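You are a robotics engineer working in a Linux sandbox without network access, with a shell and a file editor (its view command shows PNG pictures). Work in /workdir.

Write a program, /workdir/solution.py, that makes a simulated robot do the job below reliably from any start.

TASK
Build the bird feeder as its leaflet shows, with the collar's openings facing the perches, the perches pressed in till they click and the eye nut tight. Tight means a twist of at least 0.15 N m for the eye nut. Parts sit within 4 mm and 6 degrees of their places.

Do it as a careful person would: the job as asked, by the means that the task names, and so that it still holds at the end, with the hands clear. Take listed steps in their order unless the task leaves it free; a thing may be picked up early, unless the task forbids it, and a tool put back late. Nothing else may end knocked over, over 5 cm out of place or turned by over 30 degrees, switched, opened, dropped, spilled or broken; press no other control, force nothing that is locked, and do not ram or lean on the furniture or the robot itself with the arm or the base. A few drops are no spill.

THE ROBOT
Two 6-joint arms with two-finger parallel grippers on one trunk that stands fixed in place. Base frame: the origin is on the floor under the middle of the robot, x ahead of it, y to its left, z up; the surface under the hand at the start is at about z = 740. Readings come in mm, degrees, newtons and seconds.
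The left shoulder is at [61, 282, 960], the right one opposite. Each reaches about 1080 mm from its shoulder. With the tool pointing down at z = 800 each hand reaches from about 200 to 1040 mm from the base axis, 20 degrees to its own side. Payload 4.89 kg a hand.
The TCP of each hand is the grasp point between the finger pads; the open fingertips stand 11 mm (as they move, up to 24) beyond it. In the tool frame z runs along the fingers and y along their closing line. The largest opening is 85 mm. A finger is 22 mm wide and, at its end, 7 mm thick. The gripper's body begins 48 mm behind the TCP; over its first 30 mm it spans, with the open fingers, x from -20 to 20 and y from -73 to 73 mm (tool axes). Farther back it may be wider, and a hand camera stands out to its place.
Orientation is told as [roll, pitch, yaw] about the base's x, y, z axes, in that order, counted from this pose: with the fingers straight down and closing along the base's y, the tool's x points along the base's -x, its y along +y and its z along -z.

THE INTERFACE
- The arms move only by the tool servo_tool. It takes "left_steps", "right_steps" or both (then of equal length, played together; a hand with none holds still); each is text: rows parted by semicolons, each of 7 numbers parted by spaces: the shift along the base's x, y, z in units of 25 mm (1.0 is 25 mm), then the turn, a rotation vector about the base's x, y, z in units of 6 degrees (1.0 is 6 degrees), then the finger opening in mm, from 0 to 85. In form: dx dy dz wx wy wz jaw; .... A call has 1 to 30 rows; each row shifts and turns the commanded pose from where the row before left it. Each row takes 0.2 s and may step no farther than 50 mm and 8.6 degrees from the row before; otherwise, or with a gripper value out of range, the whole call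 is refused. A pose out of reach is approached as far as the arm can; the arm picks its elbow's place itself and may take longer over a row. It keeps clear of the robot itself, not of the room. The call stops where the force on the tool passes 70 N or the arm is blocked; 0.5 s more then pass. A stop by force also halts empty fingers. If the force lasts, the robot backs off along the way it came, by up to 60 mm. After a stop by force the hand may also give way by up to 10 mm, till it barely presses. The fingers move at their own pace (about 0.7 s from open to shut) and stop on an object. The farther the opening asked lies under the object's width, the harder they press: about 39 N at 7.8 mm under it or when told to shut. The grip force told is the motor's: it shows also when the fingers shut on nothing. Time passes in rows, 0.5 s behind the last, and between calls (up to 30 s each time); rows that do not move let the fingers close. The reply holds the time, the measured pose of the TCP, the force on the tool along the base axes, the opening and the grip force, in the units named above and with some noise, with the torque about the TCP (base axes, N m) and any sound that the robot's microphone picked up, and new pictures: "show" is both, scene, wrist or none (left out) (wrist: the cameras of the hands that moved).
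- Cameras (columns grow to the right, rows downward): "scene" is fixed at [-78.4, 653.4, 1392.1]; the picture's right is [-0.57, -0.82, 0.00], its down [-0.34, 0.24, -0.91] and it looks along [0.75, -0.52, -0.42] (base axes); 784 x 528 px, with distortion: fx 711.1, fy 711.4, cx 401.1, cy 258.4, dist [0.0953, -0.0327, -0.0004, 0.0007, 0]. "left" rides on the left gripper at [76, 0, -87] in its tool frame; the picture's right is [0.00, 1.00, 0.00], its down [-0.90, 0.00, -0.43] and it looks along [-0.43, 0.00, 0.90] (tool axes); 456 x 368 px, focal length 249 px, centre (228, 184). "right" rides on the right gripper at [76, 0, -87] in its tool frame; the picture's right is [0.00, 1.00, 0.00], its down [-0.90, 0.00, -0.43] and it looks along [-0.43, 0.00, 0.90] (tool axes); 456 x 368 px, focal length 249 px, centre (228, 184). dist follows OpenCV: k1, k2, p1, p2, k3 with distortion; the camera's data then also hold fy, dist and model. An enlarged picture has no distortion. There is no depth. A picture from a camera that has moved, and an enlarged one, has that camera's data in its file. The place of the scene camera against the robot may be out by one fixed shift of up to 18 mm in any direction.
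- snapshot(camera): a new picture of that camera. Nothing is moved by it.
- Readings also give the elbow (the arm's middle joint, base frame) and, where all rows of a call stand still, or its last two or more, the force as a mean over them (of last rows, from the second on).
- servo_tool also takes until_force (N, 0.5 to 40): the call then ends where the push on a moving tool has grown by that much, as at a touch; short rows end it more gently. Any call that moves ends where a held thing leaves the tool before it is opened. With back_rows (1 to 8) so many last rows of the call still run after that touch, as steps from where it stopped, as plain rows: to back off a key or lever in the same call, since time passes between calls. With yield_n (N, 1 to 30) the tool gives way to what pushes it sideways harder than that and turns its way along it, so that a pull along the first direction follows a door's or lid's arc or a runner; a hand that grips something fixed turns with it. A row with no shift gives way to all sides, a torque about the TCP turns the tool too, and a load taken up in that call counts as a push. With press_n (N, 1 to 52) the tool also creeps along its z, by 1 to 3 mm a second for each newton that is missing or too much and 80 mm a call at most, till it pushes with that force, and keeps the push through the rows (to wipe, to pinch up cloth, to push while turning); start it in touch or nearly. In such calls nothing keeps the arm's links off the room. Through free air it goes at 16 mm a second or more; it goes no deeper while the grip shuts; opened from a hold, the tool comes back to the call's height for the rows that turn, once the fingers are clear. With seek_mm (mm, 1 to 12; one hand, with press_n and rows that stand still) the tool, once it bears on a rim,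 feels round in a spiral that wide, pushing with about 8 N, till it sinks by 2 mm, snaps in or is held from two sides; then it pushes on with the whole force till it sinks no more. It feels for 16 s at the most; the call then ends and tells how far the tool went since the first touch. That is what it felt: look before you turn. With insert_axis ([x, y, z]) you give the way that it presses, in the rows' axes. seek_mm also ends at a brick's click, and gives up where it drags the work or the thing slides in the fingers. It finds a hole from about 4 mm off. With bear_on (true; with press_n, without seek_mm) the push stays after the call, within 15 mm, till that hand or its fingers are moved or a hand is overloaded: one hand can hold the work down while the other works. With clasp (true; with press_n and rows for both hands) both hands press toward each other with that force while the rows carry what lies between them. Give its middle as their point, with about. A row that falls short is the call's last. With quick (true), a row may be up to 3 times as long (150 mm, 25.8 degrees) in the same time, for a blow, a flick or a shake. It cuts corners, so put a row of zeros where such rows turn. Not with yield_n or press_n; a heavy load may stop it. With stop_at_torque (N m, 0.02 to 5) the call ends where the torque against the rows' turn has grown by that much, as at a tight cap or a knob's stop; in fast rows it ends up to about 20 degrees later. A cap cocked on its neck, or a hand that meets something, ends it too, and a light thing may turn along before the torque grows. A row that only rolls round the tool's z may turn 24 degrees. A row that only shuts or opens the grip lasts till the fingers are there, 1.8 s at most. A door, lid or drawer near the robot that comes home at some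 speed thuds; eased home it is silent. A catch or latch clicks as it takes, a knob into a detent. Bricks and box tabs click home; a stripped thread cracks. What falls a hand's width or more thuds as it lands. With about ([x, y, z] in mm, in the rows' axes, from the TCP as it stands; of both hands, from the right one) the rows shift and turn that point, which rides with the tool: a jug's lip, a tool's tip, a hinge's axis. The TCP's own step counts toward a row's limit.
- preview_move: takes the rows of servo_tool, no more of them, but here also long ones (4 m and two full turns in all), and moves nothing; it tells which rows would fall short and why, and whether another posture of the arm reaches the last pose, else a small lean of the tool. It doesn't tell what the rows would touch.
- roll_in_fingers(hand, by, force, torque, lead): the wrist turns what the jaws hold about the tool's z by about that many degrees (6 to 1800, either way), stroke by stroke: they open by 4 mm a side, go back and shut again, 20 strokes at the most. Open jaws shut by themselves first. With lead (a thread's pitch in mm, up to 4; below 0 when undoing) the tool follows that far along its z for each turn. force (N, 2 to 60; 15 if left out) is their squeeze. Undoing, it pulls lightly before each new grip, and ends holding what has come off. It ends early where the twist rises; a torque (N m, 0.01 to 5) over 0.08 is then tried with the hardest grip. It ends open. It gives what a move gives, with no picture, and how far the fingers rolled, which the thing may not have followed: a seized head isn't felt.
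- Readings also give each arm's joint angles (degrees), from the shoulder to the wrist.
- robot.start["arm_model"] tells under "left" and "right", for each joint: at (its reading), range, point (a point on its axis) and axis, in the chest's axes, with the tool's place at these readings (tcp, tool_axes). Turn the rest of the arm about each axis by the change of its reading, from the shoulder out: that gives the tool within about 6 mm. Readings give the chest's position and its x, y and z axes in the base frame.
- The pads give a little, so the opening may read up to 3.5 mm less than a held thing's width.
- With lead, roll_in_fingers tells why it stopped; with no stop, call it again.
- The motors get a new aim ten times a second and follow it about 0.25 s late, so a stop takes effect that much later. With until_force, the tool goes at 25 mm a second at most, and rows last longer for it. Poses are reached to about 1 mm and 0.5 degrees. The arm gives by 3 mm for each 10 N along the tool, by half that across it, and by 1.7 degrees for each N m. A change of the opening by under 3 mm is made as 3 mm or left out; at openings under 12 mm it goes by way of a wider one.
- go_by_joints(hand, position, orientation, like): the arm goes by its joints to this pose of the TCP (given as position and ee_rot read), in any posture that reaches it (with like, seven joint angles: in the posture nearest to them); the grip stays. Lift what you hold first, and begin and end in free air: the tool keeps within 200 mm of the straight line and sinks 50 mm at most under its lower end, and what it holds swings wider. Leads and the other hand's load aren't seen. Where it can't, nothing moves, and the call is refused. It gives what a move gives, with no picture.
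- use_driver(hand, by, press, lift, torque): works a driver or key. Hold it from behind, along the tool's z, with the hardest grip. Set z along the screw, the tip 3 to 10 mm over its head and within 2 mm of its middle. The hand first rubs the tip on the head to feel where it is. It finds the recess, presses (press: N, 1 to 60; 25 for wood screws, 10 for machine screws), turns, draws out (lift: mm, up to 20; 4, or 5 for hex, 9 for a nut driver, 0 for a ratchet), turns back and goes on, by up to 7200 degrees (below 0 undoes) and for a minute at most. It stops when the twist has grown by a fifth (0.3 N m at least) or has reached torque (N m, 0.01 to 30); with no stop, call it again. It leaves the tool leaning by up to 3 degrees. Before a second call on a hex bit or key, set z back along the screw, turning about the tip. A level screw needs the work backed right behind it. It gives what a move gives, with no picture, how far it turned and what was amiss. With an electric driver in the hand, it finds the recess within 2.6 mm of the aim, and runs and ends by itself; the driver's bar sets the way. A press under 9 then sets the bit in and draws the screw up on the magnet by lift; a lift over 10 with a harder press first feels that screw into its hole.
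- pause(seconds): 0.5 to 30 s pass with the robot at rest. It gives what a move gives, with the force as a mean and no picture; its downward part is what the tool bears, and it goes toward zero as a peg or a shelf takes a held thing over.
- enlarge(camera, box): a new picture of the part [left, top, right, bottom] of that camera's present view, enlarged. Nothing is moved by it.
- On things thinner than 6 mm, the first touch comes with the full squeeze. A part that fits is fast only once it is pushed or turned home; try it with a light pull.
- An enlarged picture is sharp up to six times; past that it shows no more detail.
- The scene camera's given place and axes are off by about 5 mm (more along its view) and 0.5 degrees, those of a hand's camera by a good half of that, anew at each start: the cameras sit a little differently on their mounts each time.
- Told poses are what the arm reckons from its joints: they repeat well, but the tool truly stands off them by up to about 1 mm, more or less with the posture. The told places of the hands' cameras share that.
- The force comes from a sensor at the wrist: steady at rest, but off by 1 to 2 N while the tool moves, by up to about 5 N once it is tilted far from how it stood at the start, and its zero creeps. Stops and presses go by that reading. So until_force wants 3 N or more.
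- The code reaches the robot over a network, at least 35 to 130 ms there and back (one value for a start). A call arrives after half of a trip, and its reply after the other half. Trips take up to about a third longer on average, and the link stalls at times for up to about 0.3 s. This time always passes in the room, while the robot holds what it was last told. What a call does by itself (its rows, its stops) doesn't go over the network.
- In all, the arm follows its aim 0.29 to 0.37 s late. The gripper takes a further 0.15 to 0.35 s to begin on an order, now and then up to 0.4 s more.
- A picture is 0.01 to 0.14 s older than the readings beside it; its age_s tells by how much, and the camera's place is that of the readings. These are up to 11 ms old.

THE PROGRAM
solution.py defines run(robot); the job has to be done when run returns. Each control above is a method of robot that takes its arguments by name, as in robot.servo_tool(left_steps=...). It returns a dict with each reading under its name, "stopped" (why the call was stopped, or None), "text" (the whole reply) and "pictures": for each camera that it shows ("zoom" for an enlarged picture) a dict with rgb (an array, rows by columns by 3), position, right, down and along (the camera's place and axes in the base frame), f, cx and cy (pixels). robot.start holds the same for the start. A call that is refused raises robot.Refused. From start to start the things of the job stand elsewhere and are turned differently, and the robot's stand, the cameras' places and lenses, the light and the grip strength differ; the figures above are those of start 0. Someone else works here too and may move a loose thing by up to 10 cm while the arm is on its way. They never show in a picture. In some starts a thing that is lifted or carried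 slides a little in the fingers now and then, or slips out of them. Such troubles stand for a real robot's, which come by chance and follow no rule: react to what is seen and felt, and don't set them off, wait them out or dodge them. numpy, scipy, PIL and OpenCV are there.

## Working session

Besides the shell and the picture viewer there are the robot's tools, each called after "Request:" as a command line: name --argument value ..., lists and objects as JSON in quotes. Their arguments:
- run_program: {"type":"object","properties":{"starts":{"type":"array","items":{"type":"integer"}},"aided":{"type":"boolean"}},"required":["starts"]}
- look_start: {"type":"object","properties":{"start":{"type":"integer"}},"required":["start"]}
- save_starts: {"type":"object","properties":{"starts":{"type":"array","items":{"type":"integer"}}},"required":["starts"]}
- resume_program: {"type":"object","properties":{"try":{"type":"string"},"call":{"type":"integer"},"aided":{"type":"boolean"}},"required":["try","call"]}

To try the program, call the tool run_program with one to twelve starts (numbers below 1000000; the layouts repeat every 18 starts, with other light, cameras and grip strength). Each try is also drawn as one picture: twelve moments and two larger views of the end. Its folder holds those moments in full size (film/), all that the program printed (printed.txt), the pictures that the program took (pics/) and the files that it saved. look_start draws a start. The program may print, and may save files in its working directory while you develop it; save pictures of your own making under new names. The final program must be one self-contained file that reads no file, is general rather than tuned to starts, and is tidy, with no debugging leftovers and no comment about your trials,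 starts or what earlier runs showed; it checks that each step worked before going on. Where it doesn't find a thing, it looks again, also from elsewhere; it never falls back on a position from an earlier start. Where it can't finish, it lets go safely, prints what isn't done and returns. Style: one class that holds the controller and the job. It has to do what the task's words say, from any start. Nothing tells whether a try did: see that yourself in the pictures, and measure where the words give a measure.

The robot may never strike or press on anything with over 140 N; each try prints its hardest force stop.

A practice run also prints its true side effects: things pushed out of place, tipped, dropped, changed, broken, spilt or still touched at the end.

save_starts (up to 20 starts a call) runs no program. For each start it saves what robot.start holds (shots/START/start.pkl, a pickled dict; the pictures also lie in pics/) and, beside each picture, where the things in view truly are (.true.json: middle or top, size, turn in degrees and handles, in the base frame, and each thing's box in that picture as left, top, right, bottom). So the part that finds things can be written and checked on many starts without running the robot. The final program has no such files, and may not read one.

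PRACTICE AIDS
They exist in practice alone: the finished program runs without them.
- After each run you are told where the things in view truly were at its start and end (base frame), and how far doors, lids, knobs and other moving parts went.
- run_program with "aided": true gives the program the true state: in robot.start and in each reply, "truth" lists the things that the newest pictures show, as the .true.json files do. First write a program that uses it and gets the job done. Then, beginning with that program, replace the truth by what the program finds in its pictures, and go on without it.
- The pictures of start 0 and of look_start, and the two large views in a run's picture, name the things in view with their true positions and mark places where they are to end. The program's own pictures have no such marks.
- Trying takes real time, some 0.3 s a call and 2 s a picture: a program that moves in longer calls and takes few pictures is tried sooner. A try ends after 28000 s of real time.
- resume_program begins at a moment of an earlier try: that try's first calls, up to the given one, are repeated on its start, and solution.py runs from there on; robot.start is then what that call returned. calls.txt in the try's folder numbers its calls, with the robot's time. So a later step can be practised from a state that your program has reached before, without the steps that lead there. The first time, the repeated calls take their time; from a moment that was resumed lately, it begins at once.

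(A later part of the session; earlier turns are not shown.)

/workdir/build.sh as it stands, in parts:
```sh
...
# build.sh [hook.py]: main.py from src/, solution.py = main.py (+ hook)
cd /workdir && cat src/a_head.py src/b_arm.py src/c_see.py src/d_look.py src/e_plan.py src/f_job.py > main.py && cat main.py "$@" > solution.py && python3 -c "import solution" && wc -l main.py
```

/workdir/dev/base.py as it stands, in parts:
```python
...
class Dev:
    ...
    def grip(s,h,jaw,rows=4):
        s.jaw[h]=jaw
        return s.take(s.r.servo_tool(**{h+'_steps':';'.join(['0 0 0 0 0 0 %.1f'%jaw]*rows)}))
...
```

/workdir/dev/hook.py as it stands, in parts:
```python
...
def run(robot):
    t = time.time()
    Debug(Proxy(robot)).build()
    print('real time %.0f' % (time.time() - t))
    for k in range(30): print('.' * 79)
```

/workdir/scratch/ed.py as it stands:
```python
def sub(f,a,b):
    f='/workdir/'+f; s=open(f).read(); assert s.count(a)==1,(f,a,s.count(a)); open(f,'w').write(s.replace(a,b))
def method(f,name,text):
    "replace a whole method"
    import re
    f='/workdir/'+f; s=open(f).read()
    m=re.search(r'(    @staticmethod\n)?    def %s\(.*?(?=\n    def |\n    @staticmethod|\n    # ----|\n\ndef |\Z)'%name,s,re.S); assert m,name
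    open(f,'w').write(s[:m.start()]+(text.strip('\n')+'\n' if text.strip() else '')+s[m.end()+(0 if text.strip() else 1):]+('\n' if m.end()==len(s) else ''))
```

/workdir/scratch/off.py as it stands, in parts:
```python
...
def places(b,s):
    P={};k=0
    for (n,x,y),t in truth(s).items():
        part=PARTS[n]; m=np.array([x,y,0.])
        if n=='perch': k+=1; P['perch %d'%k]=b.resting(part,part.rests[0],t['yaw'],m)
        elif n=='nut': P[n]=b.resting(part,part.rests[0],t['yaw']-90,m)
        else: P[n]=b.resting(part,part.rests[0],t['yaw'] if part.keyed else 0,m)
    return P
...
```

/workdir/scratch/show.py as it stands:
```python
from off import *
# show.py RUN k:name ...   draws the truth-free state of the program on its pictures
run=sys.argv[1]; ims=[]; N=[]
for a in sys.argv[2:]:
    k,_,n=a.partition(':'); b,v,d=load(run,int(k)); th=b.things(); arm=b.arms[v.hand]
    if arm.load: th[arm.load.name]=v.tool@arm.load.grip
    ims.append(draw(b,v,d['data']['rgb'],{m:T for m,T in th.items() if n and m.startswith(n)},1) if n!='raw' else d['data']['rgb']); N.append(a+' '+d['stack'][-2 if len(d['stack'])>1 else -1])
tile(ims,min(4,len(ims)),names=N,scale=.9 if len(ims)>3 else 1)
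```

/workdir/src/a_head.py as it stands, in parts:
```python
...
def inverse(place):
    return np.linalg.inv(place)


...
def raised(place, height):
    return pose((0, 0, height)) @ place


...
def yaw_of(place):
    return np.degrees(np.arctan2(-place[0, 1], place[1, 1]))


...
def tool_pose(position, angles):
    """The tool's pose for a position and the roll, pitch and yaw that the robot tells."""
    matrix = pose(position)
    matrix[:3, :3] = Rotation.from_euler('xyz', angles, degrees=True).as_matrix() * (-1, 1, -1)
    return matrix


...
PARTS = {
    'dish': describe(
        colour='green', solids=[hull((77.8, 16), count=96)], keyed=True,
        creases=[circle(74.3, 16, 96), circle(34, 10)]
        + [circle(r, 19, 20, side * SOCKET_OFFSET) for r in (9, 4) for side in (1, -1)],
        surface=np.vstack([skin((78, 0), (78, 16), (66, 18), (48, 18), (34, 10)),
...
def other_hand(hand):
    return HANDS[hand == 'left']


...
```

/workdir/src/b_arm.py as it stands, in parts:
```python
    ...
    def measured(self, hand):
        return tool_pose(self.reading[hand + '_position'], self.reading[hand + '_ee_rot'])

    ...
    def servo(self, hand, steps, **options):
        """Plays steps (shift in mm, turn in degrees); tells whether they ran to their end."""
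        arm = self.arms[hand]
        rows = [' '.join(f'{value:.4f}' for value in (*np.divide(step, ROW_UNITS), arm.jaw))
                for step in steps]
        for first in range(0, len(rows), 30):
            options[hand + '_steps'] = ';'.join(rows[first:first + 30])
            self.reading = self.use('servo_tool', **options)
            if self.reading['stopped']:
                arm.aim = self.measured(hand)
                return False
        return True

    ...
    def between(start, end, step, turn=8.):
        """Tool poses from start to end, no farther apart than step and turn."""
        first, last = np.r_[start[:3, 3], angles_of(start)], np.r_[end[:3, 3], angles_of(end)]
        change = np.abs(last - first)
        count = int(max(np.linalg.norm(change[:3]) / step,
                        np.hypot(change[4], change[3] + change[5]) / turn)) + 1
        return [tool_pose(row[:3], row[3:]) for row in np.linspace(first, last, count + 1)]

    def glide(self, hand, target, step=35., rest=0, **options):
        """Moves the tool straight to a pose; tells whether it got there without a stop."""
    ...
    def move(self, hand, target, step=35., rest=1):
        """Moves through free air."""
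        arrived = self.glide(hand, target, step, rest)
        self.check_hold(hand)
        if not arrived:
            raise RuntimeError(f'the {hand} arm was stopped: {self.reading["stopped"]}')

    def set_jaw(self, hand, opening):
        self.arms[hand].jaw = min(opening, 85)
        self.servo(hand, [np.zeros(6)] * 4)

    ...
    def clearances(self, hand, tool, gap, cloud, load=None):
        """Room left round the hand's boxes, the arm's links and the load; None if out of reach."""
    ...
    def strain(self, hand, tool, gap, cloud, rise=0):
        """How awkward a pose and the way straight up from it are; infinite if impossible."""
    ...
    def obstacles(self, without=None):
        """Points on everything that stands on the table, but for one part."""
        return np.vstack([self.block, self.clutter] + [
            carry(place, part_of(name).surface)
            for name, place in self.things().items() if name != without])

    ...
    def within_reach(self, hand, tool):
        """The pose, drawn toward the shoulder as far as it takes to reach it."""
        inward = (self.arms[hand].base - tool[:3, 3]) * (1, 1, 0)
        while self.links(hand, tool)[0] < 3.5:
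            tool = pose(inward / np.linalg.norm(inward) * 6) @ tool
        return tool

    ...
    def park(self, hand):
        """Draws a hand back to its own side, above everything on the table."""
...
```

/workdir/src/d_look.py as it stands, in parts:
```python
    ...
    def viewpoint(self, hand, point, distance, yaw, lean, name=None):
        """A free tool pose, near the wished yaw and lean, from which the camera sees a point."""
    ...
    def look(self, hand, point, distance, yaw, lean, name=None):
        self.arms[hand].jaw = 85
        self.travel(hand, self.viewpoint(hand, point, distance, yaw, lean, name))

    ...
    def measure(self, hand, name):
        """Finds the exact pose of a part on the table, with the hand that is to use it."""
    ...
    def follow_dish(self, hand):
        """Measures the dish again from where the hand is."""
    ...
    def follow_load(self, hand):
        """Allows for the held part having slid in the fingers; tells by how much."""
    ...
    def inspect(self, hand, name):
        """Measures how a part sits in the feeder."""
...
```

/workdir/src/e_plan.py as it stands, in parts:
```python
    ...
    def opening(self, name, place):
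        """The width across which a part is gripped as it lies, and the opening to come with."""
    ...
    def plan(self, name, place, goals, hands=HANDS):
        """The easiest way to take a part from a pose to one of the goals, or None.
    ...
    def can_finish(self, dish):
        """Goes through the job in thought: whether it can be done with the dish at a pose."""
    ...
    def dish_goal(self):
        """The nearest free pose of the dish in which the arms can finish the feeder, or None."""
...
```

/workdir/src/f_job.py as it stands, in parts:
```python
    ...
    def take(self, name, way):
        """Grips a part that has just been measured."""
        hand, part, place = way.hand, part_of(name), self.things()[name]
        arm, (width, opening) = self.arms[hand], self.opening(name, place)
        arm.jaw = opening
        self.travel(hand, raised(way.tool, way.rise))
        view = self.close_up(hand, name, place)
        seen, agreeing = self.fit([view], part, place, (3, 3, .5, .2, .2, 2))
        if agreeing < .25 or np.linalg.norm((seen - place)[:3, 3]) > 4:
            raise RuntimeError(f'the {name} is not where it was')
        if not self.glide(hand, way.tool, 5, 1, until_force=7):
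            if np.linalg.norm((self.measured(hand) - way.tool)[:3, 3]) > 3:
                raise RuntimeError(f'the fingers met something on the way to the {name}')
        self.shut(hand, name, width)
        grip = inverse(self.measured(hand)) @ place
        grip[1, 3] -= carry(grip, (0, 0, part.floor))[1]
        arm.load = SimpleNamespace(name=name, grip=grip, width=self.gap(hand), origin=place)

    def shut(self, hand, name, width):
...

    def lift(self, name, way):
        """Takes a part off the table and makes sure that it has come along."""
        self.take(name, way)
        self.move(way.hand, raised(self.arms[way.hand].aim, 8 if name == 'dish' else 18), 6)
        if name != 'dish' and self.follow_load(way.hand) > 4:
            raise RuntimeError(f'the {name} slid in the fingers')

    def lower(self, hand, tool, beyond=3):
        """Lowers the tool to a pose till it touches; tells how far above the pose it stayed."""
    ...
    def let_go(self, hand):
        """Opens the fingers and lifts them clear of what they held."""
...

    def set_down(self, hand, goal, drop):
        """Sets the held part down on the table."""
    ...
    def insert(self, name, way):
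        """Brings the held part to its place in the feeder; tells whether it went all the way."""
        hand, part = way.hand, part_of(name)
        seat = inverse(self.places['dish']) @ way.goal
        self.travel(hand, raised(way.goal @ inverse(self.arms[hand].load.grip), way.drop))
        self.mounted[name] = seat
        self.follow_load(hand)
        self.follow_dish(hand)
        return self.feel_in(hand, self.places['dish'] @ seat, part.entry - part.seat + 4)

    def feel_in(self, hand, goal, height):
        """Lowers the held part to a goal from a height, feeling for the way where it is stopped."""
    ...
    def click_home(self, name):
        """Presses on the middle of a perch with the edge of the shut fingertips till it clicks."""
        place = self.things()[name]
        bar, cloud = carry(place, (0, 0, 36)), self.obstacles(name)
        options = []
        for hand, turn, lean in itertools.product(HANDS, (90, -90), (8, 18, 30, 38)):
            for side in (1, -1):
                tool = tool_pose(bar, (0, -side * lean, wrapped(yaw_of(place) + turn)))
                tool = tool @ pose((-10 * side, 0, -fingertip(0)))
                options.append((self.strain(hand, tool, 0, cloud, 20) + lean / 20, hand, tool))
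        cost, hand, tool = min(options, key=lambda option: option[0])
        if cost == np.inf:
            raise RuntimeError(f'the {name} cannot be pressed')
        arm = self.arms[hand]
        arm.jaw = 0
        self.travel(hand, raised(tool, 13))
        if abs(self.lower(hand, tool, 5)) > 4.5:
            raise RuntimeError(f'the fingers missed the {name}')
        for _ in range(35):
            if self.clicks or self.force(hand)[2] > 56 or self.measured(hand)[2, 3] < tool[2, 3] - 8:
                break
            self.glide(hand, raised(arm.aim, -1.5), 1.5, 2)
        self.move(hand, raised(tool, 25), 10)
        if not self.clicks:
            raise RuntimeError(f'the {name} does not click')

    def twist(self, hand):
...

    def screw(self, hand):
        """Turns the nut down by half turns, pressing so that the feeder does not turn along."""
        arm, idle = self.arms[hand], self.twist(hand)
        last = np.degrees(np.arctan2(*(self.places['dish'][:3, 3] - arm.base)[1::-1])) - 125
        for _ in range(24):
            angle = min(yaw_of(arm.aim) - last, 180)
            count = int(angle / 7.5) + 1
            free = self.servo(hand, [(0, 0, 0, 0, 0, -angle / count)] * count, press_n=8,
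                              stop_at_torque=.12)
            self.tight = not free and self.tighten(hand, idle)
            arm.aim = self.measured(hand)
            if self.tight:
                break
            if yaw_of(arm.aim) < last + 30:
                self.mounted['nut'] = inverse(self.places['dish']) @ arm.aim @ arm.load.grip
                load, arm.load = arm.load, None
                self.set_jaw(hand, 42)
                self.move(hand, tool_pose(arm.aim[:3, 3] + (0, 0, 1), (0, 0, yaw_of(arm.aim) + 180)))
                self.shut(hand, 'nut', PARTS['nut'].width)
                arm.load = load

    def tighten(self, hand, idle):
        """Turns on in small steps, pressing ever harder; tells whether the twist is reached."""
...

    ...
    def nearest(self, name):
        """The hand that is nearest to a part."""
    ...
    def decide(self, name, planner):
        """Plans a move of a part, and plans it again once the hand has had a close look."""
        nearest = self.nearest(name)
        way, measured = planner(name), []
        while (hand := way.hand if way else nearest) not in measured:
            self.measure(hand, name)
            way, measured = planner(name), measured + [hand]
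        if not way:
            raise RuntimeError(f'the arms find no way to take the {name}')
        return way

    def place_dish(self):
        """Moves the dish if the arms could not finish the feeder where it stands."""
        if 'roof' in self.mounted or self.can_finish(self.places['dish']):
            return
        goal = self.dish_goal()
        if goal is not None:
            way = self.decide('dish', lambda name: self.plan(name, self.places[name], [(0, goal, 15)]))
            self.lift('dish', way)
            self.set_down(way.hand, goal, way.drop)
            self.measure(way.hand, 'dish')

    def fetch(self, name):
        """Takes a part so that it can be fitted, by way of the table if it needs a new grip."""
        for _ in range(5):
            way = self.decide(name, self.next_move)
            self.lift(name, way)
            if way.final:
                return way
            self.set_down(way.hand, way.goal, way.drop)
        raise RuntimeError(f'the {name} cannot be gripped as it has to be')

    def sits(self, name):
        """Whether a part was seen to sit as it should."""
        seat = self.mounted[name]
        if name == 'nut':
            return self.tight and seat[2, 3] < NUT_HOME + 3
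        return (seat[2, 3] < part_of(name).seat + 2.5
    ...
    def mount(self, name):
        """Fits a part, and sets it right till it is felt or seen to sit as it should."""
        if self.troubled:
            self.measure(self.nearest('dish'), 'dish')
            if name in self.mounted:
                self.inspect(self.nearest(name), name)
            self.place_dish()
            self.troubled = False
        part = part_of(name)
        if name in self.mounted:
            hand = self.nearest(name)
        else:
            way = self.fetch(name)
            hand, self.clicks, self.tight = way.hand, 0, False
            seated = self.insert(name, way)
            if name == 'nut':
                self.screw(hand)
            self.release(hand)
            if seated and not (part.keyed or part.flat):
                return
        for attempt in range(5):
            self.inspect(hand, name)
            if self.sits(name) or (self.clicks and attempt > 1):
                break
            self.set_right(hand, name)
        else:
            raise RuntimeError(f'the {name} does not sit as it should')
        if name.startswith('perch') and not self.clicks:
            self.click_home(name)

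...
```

```bash
cd /workdir/scratch; python3 - <<'E'
from ed import *
F='src/f_job.py'; B='src/b_arm.py'; D='src/d_look.py'
method(B,'travel','''
    def travel(self, hand, target, opening=None):
        """Takes a hand up, over everything in its way, and down to a pose with a new opening."""
        arm = self.arms[hand]
        self.park(other_hand(hand))
        cloud, gap = self.obstacles(), self.gap(hand) if opening is None else opening

        def room(start, end, gap, load=None):
            rooms = (self.clearances(hand, tool, gap, cloud, load)
                     for tool in self.between(start, end, 25, 10))
            return (-np.inf if found is None else found.min() for found in rooms)

        lowest, widest = min(arm.aim[2, 3], target[2, 3]), max(gap, self.gap(hand))
        for margin, level in itertools.product((20, 12, 6) if arm.load else (35, 20, 8),
                                               lowest + np.arange(0, 350, 25)):
            first, second = (self.within_reach(hand, raised(end, max(level - end[2, 3], 0)))
                             for end in (arm.aim, target))
            if (all(found > margin for found in room(first, second, widest, arm.load))
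                    and all(found > -1 for found in room(second, target, gap))):
                break
        else:
            raise RuntimeError(f'the {hand} hand finds no free way')
        for stop in (first, second, target):
            if stop is second and opening is not None:
                arm.jaw = opening
            if stop is target and opening is not None and abs(self.gap(hand) - opening) > 4:
                self.set_jaw(hand, opening)
            if np.abs(stop - arm.aim).max() > .01:
                self.move(hand, stop, 25 if arm.load else 40)
''')
sub(D,"""        self.arms[hand].jaw = 85
        self.travel(hand, self.viewpoint(hand, point, distance, yaw, lean, name))""","""        self.travel(hand, self.viewpoint(hand, point, distance, yaw, lean, name), 85)""")
sub(F,"""        arm.jaw = opening
        self.travel(hand, raised(way.tool, way.rise))""","""        self.travel(hand, raised(way.tool, way.rise), opening)""")
sub(F,"""        arm = self.arms[hand]
        arm.jaw = 0
        self.travel(hand, raised(tool, 13))""","""        self.travel(hand, raised(tool, 13), 0)""")
sub(F,"self.glide(hand, raised(arm.aim, -1.5), 1.5, 2)","self.glide(hand, raised(self.arms[hand].aim, -1.5), 1.5, 2)")
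sub(F,"""            raise RuntimeError(f'the {name} slid in the fingers')""","""            self.lower(way.hand, way.tool)
            self.let_go(way.hand)
            raise RuntimeError(f'the {name} slid in the fingers')""")
sub(F,"""        self.follow_load(hand)
        self.follow_dish(hand)
        return self.feel_in(hand, self.places['dish'] @ seat, part.entry - part.seat + 4)""","""        slid = self.follow_load(hand)
        self.follow_dish(hand)
        goal, load = self.places['dish'] @ seat, self.arms[hand].load
        if slid and self.strain(hand, goal @ inverse(load.grip), load.width, self.obstacles(),
                                way.drop) == np.inf:
            raise RuntimeError(f'the {name} slid too far in the fingers')
        return self.feel_in(hand, goal, part.entry - part.seat + 4)""")
method(F,'screw','''
    def screw(self, hand):
        """Turns the nut down by half turns, pressing so that the feeder does not turn along."""
        arm, idle = self.arms[hand], self.twist(hand)
        last = np.degrees(np.arctan2(*(self.places['dish'][:3, 3] - arm.base)[1::-1])) - 125
        for _ in range(24):
            if yaw_of(arm.aim) < last + 30:
                load, arm.load = arm.load, None
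                self.set_jaw(hand, 42)
                self.move(hand, tool_pose(arm.aim[:3, 3] + (0, 0, 1), (0, 0, yaw_of(arm.aim) + 180)))
                self.shut(hand, 'nut', PARTS['nut'].width)
                arm.load = load
            angle = min(yaw_of(arm.aim) - last, 180)
            count = int(angle / 7.5) + 1
            free = self.servo(hand, [(0, 0, 0, 0, 0, -angle / count)] * count, press_n=8,
                              stop_at_torque=.12)
            self.tight = not free and self.tighten(hand, idle)
            arm.aim = self.measured(hand)
            if self.tight:
                return
''')
sub(F,"""        if not way:
            raise RuntimeError(f'the arms find no way to take the {name}')
        return way

""","""        return way

""")
method(F,'place_dish','''
    def place_dish(self):
        """Moves the dish if the arms could not finish the feeder there; tells whether it did."""
        self.troubled = False
        if 'roof' in self.mounted or self.can_finish(self.places['dish']):
            return False
        goal = self.dish_goal()
        way = goal is not None and self.decide(
            'dish', lambda name: self.plan(name, self.places[name], [(0, goal, 15)]))
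        if way:
            self.lift('dish', way)
            self.set_down(way.hand, goal, way.drop)
            self.measure(way.hand, 'dish')
        return bool(way)
''')
method(F,'fetch','''
    def fetch(self, name):
        """Takes a part so that it can be fitted, by way of the table if it needs a new grip."""
        for _ in range(6):
            way = self.decide(name, self.next_move)
            if (self.troubled or not way) and self.place_dish():
                continue
            if not way:
                break
            self.lift(name, way)
            if way.final:
                return way
            self.set_down(way.hand, way.goal, way.drop)
        raise RuntimeError(f'the arms find no way to fit the {name}')
''')
sub(F,"""            if name in self.mounted:
                self.inspect(self.nearest(name), name)
            self.place_dish()
            self.troubled = False
""","")
E
cd ..; ./build.sh dev/hook.py; cat > scratch/log.sh <<'E'
#!/bin/sh
# log.sh RUN pattern : short log
for d in /workdir/runs/$1*; do echo "== $(basename $d)"; grep -E "$2" $d/printed.txt | sed -E 's/ at \[[^]]*\]//; s/goal \[[^]]*\]//; s/  +/ /g' | cut -c1-${3:-150}; done
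E
chmod +x scratch/log.sh
```

```text
1525 main.py
```

Request:
run_program --starts '[1,0,7,8,14,16]' --aided true

```text
start 1: the program ran to its end; ended at 755 s after 482 calls; force stops 0; side effects: sf nut on the floor; picture: runs/019_start1/film.png
truly, at the start (base frame, mm): feeder dish middle [836.0, -224.0, 829.0], turned -104.0 degrees; seed cone middle [688.0, -207.0, 754.0], turned 86.0 degrees; port collar middle [730.0, -67.0, 760.0], turned 135.0 degrees; seed tube middle [978.0, -291.0, 790.0], turned -159.0 degrees; tube top middle [752.0, 92.0, 747.0], turned -49.0 degrees; rain roof middle [796.0, -480.0, 758.0], turned 153.0 degrees; perch middle [872.0, -28.0, 764.0], turned 14.0 degrees; perch middle [940.0, -10.0, 764.0], turned 14.0 degrees; eye nut middle [664.0, 27.0, 749.0], turned -18.0 degrees; perch block middle [906.0, -19.0, 748.0], turned -76.0 degrees
truly, at the end (base frame, mm): feeder dish middle [837.0, -225.0, 829.0], turned -105.0 degrees; seed cone middle [837.0, -226.0, 760.0], turned 85.0 degrees; port collar middle [838.0, -226.0, 766.0], turned 74.0 degrees; seed tube middle [838.0, -226.0, 824.0], turned -159.0 degrees; rain roof middle [836.0, -226.0, 889.0], turned 158.0 degrees; perch middle [852.0, -169.0, 768.0], turned 76.0 degrees; perch middle [822.0, -281.0, 768.0], turned 76.0 degrees; eye nut middle [555.0, -857.0, 9.0], turned -36.0 degrees
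as expected.
   at call 478 picture 128 ['mount', 'measure', 'measure']
Not done: nut
real time 872
...............................................................................
...............................................................................
...............................................................................
...............................................................................
...............................................................................
...............................................................................
...............................................................................
...............................................................................
...............................................................................
...............................................................................
...............................................................................
...............................................................................
...............................................................................
...............................................................................
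...............................................................................
...............................................................................
...............................................................................
...............................................................................
...............................................................................
...............................................................................
...............................................................................
...............................................................................
...............................................................................
...............................................................................
...............................................................................
...............................................................................
...............................................................................
...............................................................................
...............................................................................
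...............................................................................

start 0: the program ran to its end; ended at 515 s after 329 calls; force stops 0; side effects: none; picture: runs/019_start0/film.png
truly, at the start (base frame, mm): feeder dish middle [833.0, 2.0, 829.0], turned -15.0 degrees; seed cone middle [974.0, -1.0, 754.0], turned 25.0 degrees; port collar middle [871.0, 288.0, 760.0], turned 53.0 degrees; seed tube middle [685.0, -87.0, 790.0], turned 111.0 degrees; tube top middle [916.0, 159.0, 747.0], turned -160.0 degrees; rain roof middle [866.0, -305.0, 758.0], turned 115.0 degrees; perch middle [731.0, 193.0, 764.0], turned -21.0 degrees; perch middle [797.0, 168.0, 764.0], turned -21.0 degrees; eye nut middle [678.0, 36.0, 749.0], turned 61.0 degrees; perch block middle [764.0, 181.0, 748.0], turned -111.0 degrees
truly, at the end (base frame, mm): feeder dish middle [835.0, -5.0, 829.0], turned -16.0 degrees; seed cone middle [836.0, -5.0, 760.0], turned 25.0 degrees; port collar middle [836.0, -4.0, 766.0], turned -19.0 degrees; seed tube middle [832.0, -66.0, 779.0], turned -137.0 degrees; tube top middle [916.0, 159.0, 747.0], turned -160.0 degrees; rain roof middle [866.0, -305.0, 758.0], turned 115.0 degrees; perch middle [891.0, -21.0, 768.0], turned -14.0 degrees; perch middle [780.0, 11.0, 768.0], turned -15.0 degrees; eye nut middle [678.0, 36.0, 749.0], turned 61.0 degrees
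at call 325 picture 97 ['mount', 'measure', 'measure']
Not done: tube, top, roof, nut
real time 607
...............................................................................
...............................................................................
...............................................................................
...............................................................................
...............................................................................
...............................................................................
...............................................................................
...............................................................................
...............................................................................
...............................................................................
...............................................................................
...............................................................................
...............................................................................
...............................................................................
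...............................................................................
...............................................................................
...............................................................................
...............................................................................
...............................................................................
...............................................................................
...............................................................................
...............................................................................
...............................................................................
...............................................................................
...............................................................................
...............................................................................
...............................................................................
...............................................................................
...............................................................................
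...............................................................................

start 7: the program ran to its end; ended at 118 s after 78 calls; force stops 0; side effects: none; picture: runs/019_start7/film.png
truly, at the start (base frame, mm): feeder dish middle [916.0, -180.0, 829.0], turned 163.0 degrees; seed cone middle [692.0, -47.0, 754.0], turned 120.0 degrees; port collar middle [1006.0, 104.0, 760.0], turned 155.0 degrees; seed tube middle [754.0, -145.0, 790.0], turned 5.0 degrees; tube top middle [698.0, 101.0, 747.0], turned -105.0 degrees; rain roof middle [785.0, -375.0, 758.0], turned 60.0 degrees; perch middle [793.0, 22.0, 764.0], turned 33.0 degrees; perch middle [852.0, 59.0, 764.0], turned 33.0 degrees; eye nut middle [928.0, -349.0, 749.0], turned -14.0 degrees; perch block middle [822.0, 41.0, 748.0], turned -57.0 degrees
truly, at the end (base frame, mm): feeder dish middle [916.0, -180.0, 829.0], turned 163.0 degrees; seed cone middle [692.0, -47.0, 754.0], turned 120.0 degrees; port collar middle [1006.0, 104.0, 760.0], turned 155.0 degrees; seed tube middle [754.0, -145.0, 790.0], turned 5.0 degrees; tube top middle [698.0, 101.0, 747.0], turned -105.0 degrees; rain roof middle [785.0, -375.0, 758.0], turned 60.0 degrees; perch middle [793.0, 22.0, 764.0], turned 33.0 degrees; perch middle [852.0, 59.0, 764.0], turned 33.0 degrees; eye nut middle [928.0, -349.0, 749.0], turned -14.0 degrees
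librate', 'calibrate']
Not done: cone, collar, perch 1, perch 2, tube, top, roof, nut
real time 115
...............................................................................
...............................................................................
...............................................................................
...............................................................................
...............................................................................
...............................................................................
...............................................................................
...............................................................................
...............................................................................
...............................................................................
...............................................................................
...............................................................................
...............................................................................
...............................................................................
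...............................................................................
...............................................................................
...............................................................................
...............................................................................
...............................................................................
...............................................................................
...............................................................................
...............................................................................
...............................................................................
...............................................................................
...............................................................................
...............................................................................
...............................................................................
...............................................................................
...............................................................................
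...............................................................................

start 8: the program ran to its end; ended at 613 s after 393 calls; force stops 0; side effects: none; picture: runs/019_start8/film.png
truly, at the start (base frame, mm): feeder dish middle [832.0, -51.0, 829.0], turned -77.0 degrees; seed cone middle [908.0, 111.0, 754.0], turned 141.0 degrees; port collar middle [876.0, -207.0, 760.0], turned -17.0 degrees; seed tube middle [968.0, -255.0, 790.0], turned 66.0 degrees; tube top middle [678.0, -117.0, 747.0], turned -46.0 degrees; rain roof middle [774.0, -330.0, 758.0], turned -100.0 degrees; perch middle [769.0, 203.0, 764.0], turned 34.0 degrees; perch middle [827.0, 242.0, 764.0], turned 34.0 degrees; eye nut middle [994.0, -71.0, 749.0], turned -68.0 degrees; perch block middle [798.0, 222.0, 748.0], turned -56.0 degrees
truly, at the end (base frame, mm): feeder dish middle [811.0, -20.0, 829.0], turned -78.0 degrees; seed cone middle [811.0, -19.0, 760.0], turned 136.0 degrees; port collar middle [811.0, -19.0, 766.0], turned -83.0 degrees; seed tube middle [811.0, -19.0, 824.0], turned 69.0 degrees; rain roof middle [811.0, -19.0, 889.0], turned -101.0 degrees; perch middle [823.0, -77.0, 768.0], turned 104.0 degrees; perch middle [799.0, 37.0, 768.0], turned 104.0 degrees; eye nut middle [765.0, -129.0, 749.0], turned -99.0 degrees
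91 picture 91 ['mount', 'measure', 'measure', 'find', 'look', 'travel']
Not done: nut
real time 740
...............................................................................
...............................................................................
...............................................................................
...............................................................................
...............................................................................
...............................................................................
...............................................................................
...............................................................................
...............................................................................
...............................................................................
...............................................................................
...............................................................................
...............................................................................
...............................................................................
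...............................................................................
...............................................................................
...............................................................................
...............................................................................
...............................................................................
...............................................................................
...............................................................................
...............................................................................
...............................................................................
...............................................................................
...............................................................................
...............................................................................
...............................................................................
...............................................................................
...............................................................................
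...............................................................................

start 14: the program ran to its end; ended at 750 s after 401 calls; force stops 0; side effects: none; picture: runs/019_start14/film.png
truly, at the start (base frame, mm): feeder dish middle [910.0, 66.0, 829.0], turned 152.0 degrees; seed cone middle [709.0, -24.0, 754.0], turned 44.0 degrees; port collar middle [893.0, -115.0, 760.0], turned 111.0 degrees; seed tube middle [930.0, -199.0, 790.0], turned -2.0 degrees; tube top middle [719.0, 116.0, 747.0], turned -41.0 degrees; rain roof middle [877.0, -305.0, 758.0], turned 89.0 degrees; perch middle [691.0, 279.0, 764.0], turned -36.0 degrees; perch middle [748.0, 238.0, 764.0], turned -36.0 degrees; eye nut middle [658.0, -245.0, 749.0], turned -92.0 degrees; perch block middle [720.0, 258.0, 748.0], turned -126.0 degrees
truly, at the end (base frame, mm): feeder dish middle [821.0, 29.0, 829.0], turned 150.0 degrees; seed cone middle [822.0, 29.0, 760.0], turned 46.0 degrees; port collar middle [822.0, 29.0, 766.0], turned 150.0 degrees; seed tube middle [822.0, 28.0, 824.0], turned -6.0 degrees; rain roof middle [822.0, 28.0, 889.0], turned 80.0 degrees; perch middle [872.0, 0.0, 768.0], turned -30.0 degrees; perch middle [771.0, 57.0, 768.0], turned -29.0 degrees; eye nut middle [821.0, 29.0, 929.0], turned 163.0 degrees
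.4 927.3] yaw 73.2 tilt 1.3 ERR [-0.8  0.4 -1.7] dyaw 0.2 truetilt 0
Fitted the nut.
real time 1226
...............................................................................
...............................................................................
...............................................................................
...............................................................................
...............................................................................
...............................................................................
...............................................................................
...............................................................................
...............................................................................
...............................................................................
...............................................................................
...............................................................................
...............................................................................
...............................................................................
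...............................................................................
...............................................................................
...............................................................................
...............................................................................
...............................................................................
...............................................................................
...............................................................................
...............................................................................
...............................................................................
...............................................................................
...............................................................................
...............................................................................
...............................................................................
...............................................................................
...............................................................................
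...............................................................................

start 16: the program ran to its end; ended at 593 s after 433 calls; force stops 0; side effects: none; picture: runs/019_start16/film.png
truly, at the start (base frame, mm): feeder dish middle [865.0, -91.0, 829.0], turned 158.0 degrees; seed cone middle [994.0, 63.0, 754.0], turned -169.0 degrees; port collar middle [689.0, -5.0, 760.0], turned 83.0 degrees; seed tube middle [897.0, -247.0, 790.0], turned -77.0 degrees; tube top middle [712.0, 90.0, 747.0], turned -106.0 degrees; rain roof middle [867.0, -389.0, 758.0], turned -86.0 degrees; perch middle [825.0, 184.0, 764.0], turned -18.0 degrees; perch middle [892.0, 163.0, 764.0], turned -18.0 degrees; eye nut middle [872.0, 85.0, 749.0], turned -173.0 degrees; perch block middle [859.0, 173.0, 748.0], turned -108.0 degrees
truly, at the end (base frame, mm): feeder dish middle [852.0, -90.0, 829.0], turned 157.0 degrees; seed cone middle [852.0, -90.0, 760.0], turned -174.0 degrees; port collar middle [852.0, -91.0, 766.0], turned 152.0 degrees; seed tube middle [897.0, -247.0, 790.0], turned -77.0 degrees; tube top middle [712.0, 90.0, 747.0], turned -106.0 degrees; rain roof middle [867.0, -389.0, 758.0], turned -86.0 degrees; perch middle [798.0, -68.0, 768.0], turned -24.0 degrees; perch middle [906.0, -112.0, 769.0], turned -22.0 degrees; eye nut middle [872.0, 85.0, 749.0], turned -173.0 degrees
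picture 122 ['mount', 'click_home', 'travel']
Not done: perch 2, tube, top, roof, nut
real time 630
...............................................................................
...............................................................................
...............................................................................
...............................................................................
...............................................................................
...............................................................................
...............................................................................
...............................................................................
...............................................................................
...............................................................................
...............................................................................
...............................................................................
...............................................................................
...............................................................................
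...............................................................................
...............................................................................
...............................................................................
...............................................................................
...............................................................................
...............................................................................
...............................................................................
...............................................................................
...............................................................................
...............................................................................
...............................................................................
...............................................................................
...............................................................................
...............................................................................
...............................................................................
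...............................................................................
```

```bash
cd /workdir; sed -i "s/    for k in range(30): print('.' \* 79)/    print(' ' * 2600 + '.')/" dev/hook.py; for d in runs/019*; do echo "== $d"; grep -E "Trouble|at call|HEARD thud|SLID|BUG|STOPPED" $d/printed.txt | paste -sd' ' | sed 's/Trouble/\nTrouble/g; s/  */ /g' | cut -c1-200 | awk '{k=$0; sub(/at call.*\[/,"",k); if (c[k]++<2) print}'; done
```

```text
== runs/019_start0

Trouble: the dish is not where it was. at call 261 picture 71 ['mount', 'inspect', 'inspect', 'follow_dish'] 
Trouble: the dish does not look as expected. at call 285 picture 81 ['mount', 'measure', 'measure'] 
Trouble: the dish does not look as expected. at call 290 picture 83 ['mount', 'measure', 'measure'] 
Trouble: the dish does not look as expected. at call 325 picture 97 ['mount', 'measure', 'measure']
== runs/019_start1

Trouble: the nut does not look as expected. at call 46 picture 19 ['<lambda>', 'measure', 'measure'] STOPPED stopped in row 4 (right hand): the held thing left the tool; the commanded pose is now the 
Trouble: the roof slipped out of the fingers. at call 376 picture 92 ['mount', 'insert', 'travel', 'move', 'check_hold'] HEARD thud call 433 STOPPED stopped in row 4 (right hand): the held thing left 
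Trouble: the nut slipped out of the fingers. at call 433 picture 110 ['mount', 'insert', 'travel', 'move', 'check_hold'] HEARD thud, thud call 434 
Trouble: the dish does not look as expected. at call 438 picture 112 ['mount', 'measure', 'measure'] 
Trouble: the dish does not look as expected. at call 443 picture 114 ['mount', 'measure', 'measure'] 
Trouble: the dish does not look as expected. at call 478 picture 128 ['mount', 'measure', 'measure']
== runs/019_start14

== runs/019_start16

Trouble: the right hand finds no free way. at call 296 picture 68 ['mount', 'click_home', 'travel'] 
Trouble: the right hand finds no free way. at call 311 picture 74 ['mount', 'click_home', 'travel'] 
Trouble: the right hand finds no free way. at call 429 picture 122 ['mount', 'click_home', 'travel']
== runs/019_start7

Trouble: the views of the dish do not agree. at call 42 picture 16 ['calibrate', 'calibrate'] 
Trouble: the views of the dish do not agree. at call 54 picture 21 ['calibrate', 'calibrate'] 
Trouble: the views of the dish do not agree. at call 77 picture 31 ['calibrate', 'calibrate']
== runs/019_start8
 STOPPED stopped in row 5 (right hand): the held thing left the tool; the commanded pose is now the measured one 
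Trouble: the nut slipped out of the fingers. at call 389 picture 91 ['mount', 'fetch', 'set_down', 'travel', 'move', 'check_hold'] 
Trouble: the right hand finds no free way. at call 391 picture 91 ['mount', 'measure', 'measure', 'find', 'look', 'travel'] 
Trouble: the right hand finds no free way. at call 391 picture 91 ['mount', 'measure', 'measure', 'find', 'look', 'travel'] 
Trouble: the right hand finds no free way. at call 391 picture 91 ['mount', 'measure', 'measure', 'find', 'look', 'travel']
```

```bash
cd /workdir; scratch/log.sh 019_start0 "TAKE tube|tube|Trouble|lower" | tail -32 | head -24;  scratch/log.sh 019_start7 "fit|calib|survey" | head -12; scratch/log.sh 019_start1/ "nut" | head -30; cd scratch; python3 show.py 019_start0 66:tube 67:tube 68:raw 70:dish 79:raw 80:dish
```

```text
 lower [803.5 -11.7] short 0.2 [ 1.3 -0.6 -2.2]
 lower [801.1 -2.9] short -0.9 [-1.3 -0.3 3.1]
 lower [806.8 -5.2] short 0.9 [-0.2 -0.7 0.3]
 lower [863. -34.7] short 4.3 [ 2.1 -0.6 0.5]
 lower [862.7 -36.1] short -1.5 [ 1.6 -0.4 2.9]
 lower [862.7 -34.7] short 1.6 [ 2.5 -0.3 2.4]
 lower [754. 12.9] short -1.2 [ 0.2 0. -0.5]
 lower [753.7 11.8] short 1.4 [-0.2 1.2 0. ]
 v064 measure/fit_resting fit 0.85 moved [-0.2 -0.8 -0.6] tube yaw 0.0 tilt 0.1 ERR [-0.5 -0.1 -0.6] dyaw -21.0 truetilt 0
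 MEASURED right tube yaw 0.0 tilt 0.1 ERR [-0.5 -0.1 -0.6] dyaw -21.0 truetilt 0
TAKE tube right cost 1.8 [ 0. -38. 15.] call 222 t 376.3
 v065 take/take fit 0.77 moved [-0. -0. -0.3] tube yaw 0.6 tilt 0.2 ERR [-0.6 -0.2 -0.9] dyaw -20.4 truetilt 0
 v066 GRIP [0.65, 0.84, 0.65, 0.29, 0.26] gap 49.5 tube yaw 0.0 tilt 0.1 ERR [-0.4 -0.5 -0.3] dyaw -21.0 truetilt 0
 v067 GRIP [0.5, 0.3, 0.36, 0.36, 0.32] gap 48.8 tube yaw 0.4 tilt 0.3 ERR [11. 4.5 23.2] dyaw -26.6 truetilt 15
 lower [806.3 -12.5] short 33.4 [ 2.6 -1.1 0. ]
 lower [805. -12.9] short 33.5 [ 2.9 -0.8 0.4]
 lower [807.7 -12.2] short 33.2 [ 2. -1. 0.]
 lower [805.3 -11.6] short 34.3 [ 2.1 -0.5 -0.2]
 lower [805.9 -13.9] short 33.8 [ 2.3 -0.7 0.1]
 lower [806.7 -11.2] short 33.1 [ 2.3 -0.7 -0.5]
 lower [807.3 -13.5] short 33.2 [ 2.2 -0.9 0.5]
Trouble: the dish is not where it was.
Trouble: the dish does not look as expected.
Trouble: the dish does not look as expected.
== 019_start7
survey dish(918,-182)U cone(691,-45)U collar(1016,109)U perch 1(796,24)U perch 2(855,62)U tube(755,-145)U top(697,101)U roof(788,-375)U nut(939,-329)L
 v010 calibrate/calibrate fit 0.94 moved [ 1.7 -1.1 -0.3] dish yaw -16.8 tilt 0.2 ERR [ 0.6 -0.2 -0.3] dyaw 0.2 truetilt 0
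 v010 calibrate/calibrate fit 0.94 moved [ 0. 0. -0.] dish yaw -16.8 tilt 0.2 ERR [ 0.6 -0.2 -0. ] dyaw 0.2 truetilt 0
calib left [0.1 0.4 1.9] [0.02, -0.25, 0.3] table 740.0
 v015 calibrate/calibrate fit 0.61 moved [-1.4 0.7 -5. ] dish yaw -15.0 tilt 0.6 ERR [ 0.5 4. -5. ] dyaw 2.0 truetilt 0
 at call 42 picture 16 ['calibrate', 'calibrate']
 v020 calibrate/calibrate fit 0.65 moved [-1.6 0.5 -4.7] dish yaw -15.7 tilt 0.6 ERR [ 0.6 3.8 -4.7] dyaw 1.3 truetilt 0
 at call 54 picture 21 ['calibrate', 'calibrate']
 v025 calibrate/calibrate fit 0.58 moved [-1.3 0.6 -4.8] dish yaw -17.5 tilt 0.7 ERR [ 0.2 4. -4.8] dyaw -0.5 truetilt 0
 at call 65 picture 26 ['calibrate', 'calibrate']
 v030 calibrate/calibrate fit 0.55 moved [-1.4 0.9 -7.9] dish yaw -15.8 tilt 0.9 ERR [ 0.1 4.5 -7.9] dyaw 1.2 truetilt 0
== calls.txt
== film
== film.png
== pics
== printed.txt
== solution.py
== v000.pkl
== v001.pkl
== v002.pkl
== v003.pkl
== v004.pkl
== v005.pkl
== v006.pkl
== v007.pkl
== v008.pkl
== v009.pkl
== v010.pkl
== v011.pkl
== v012.pkl
== v013.pkl
== v014.pkl
== v015.pkl
== v016.pkl
== v017.pkl
== v018.pkl
== v019.pkl
== v020.pkl
== v021.pkl
== v022.pkl
== v023.pklgrep: /workdir/runs/019_start1/calls.txt/printed.txt: Not a directory
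grep: /workdir/runs/019_start1/film/printed.txt: No such file or directory
grep: /workdir/runs/019_start1/film.png/printed.txt: Not a directory
grep: /workdir/runs/019_start1/pics/printed.txt: No such file or directory
grep: /workdir/runs/019_start1/printed.txt/printed.txt: Not a directory
grep: /workdir/runs/019_start1/solution.py/printed.txt: Not a directory
grep: /workdir/runs/019_start1/v000.pkl/printed.txt: Not a directory
grep: /workdir/runs/019_start1/v001.pkl/printed.txt: Not a directory
grep: /workdir/runs/019_start1/v002.pkl/printed.txt: Not a directory
grep: /workdir/runs/019_start1/v003.pkl/printed.txt: Not a directory
grep: /workdir/runs/019_start1/v004.pkl/printed.txt: Not a directory
grep: /workdir/runs/019_start1/v005.pkl/printed.txt: Not a directory
grep: /workdir/runs/019_start1/v006.pkl/printed.txt: Not a directory
grep: /workdir/runs/019_start1/v007.pkl/printed.txt: Not a directory
grep: /workdir/runs/019_start1/v008.pkl/printed.txt: Not a directory
grep: /workdir/runs/019_start1/v009.pkl/printed.txt: Not a directory
grep: /workdir/runs/019_start1/v010.pkl/printed.txt: Not a directory
grep: /workdir/runs/019_start1/v011.pkl/printed.txt: Not a directory
grep: /workdir/runs/019_start1/v012.pkl/printed.txt: Not a directory
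grep: /workdir/runs/019_start1/v013.pkl/printed.txt: Not a directory
grep: /workdir/runs/019_start1/v014.pkl/printed.txt: Not a directory
grep: /workdir/runs/019_start1/v015.pkl/printed.txt: Not a directory
grep: /workdir/runs/019_start1/v016.pkl/printed.txt: Not a directory
grep: /workdir/runs/019_start1/v017.pkl/printed.txt: Not a directory
grep: /workdir/runs/019_start1/v018.pkl/printed.txt: Not a directory
grep: /workdir/runs/019_start1/v019.pkl/printed.txt: Not a directory
grep: /workdir/runs/019_start1/v020.pkl/printed.txt: Not a directory
grep: /workdir/runs/019_start1/v021.pkl/printed.txt: Not a directory
grep: /workdir/runs/019_start1/v022.pkl/printed.txt: Not a directory
grep: /workdir/runs/019_start1/v023.pkl/printed.txt: Not a directory
```

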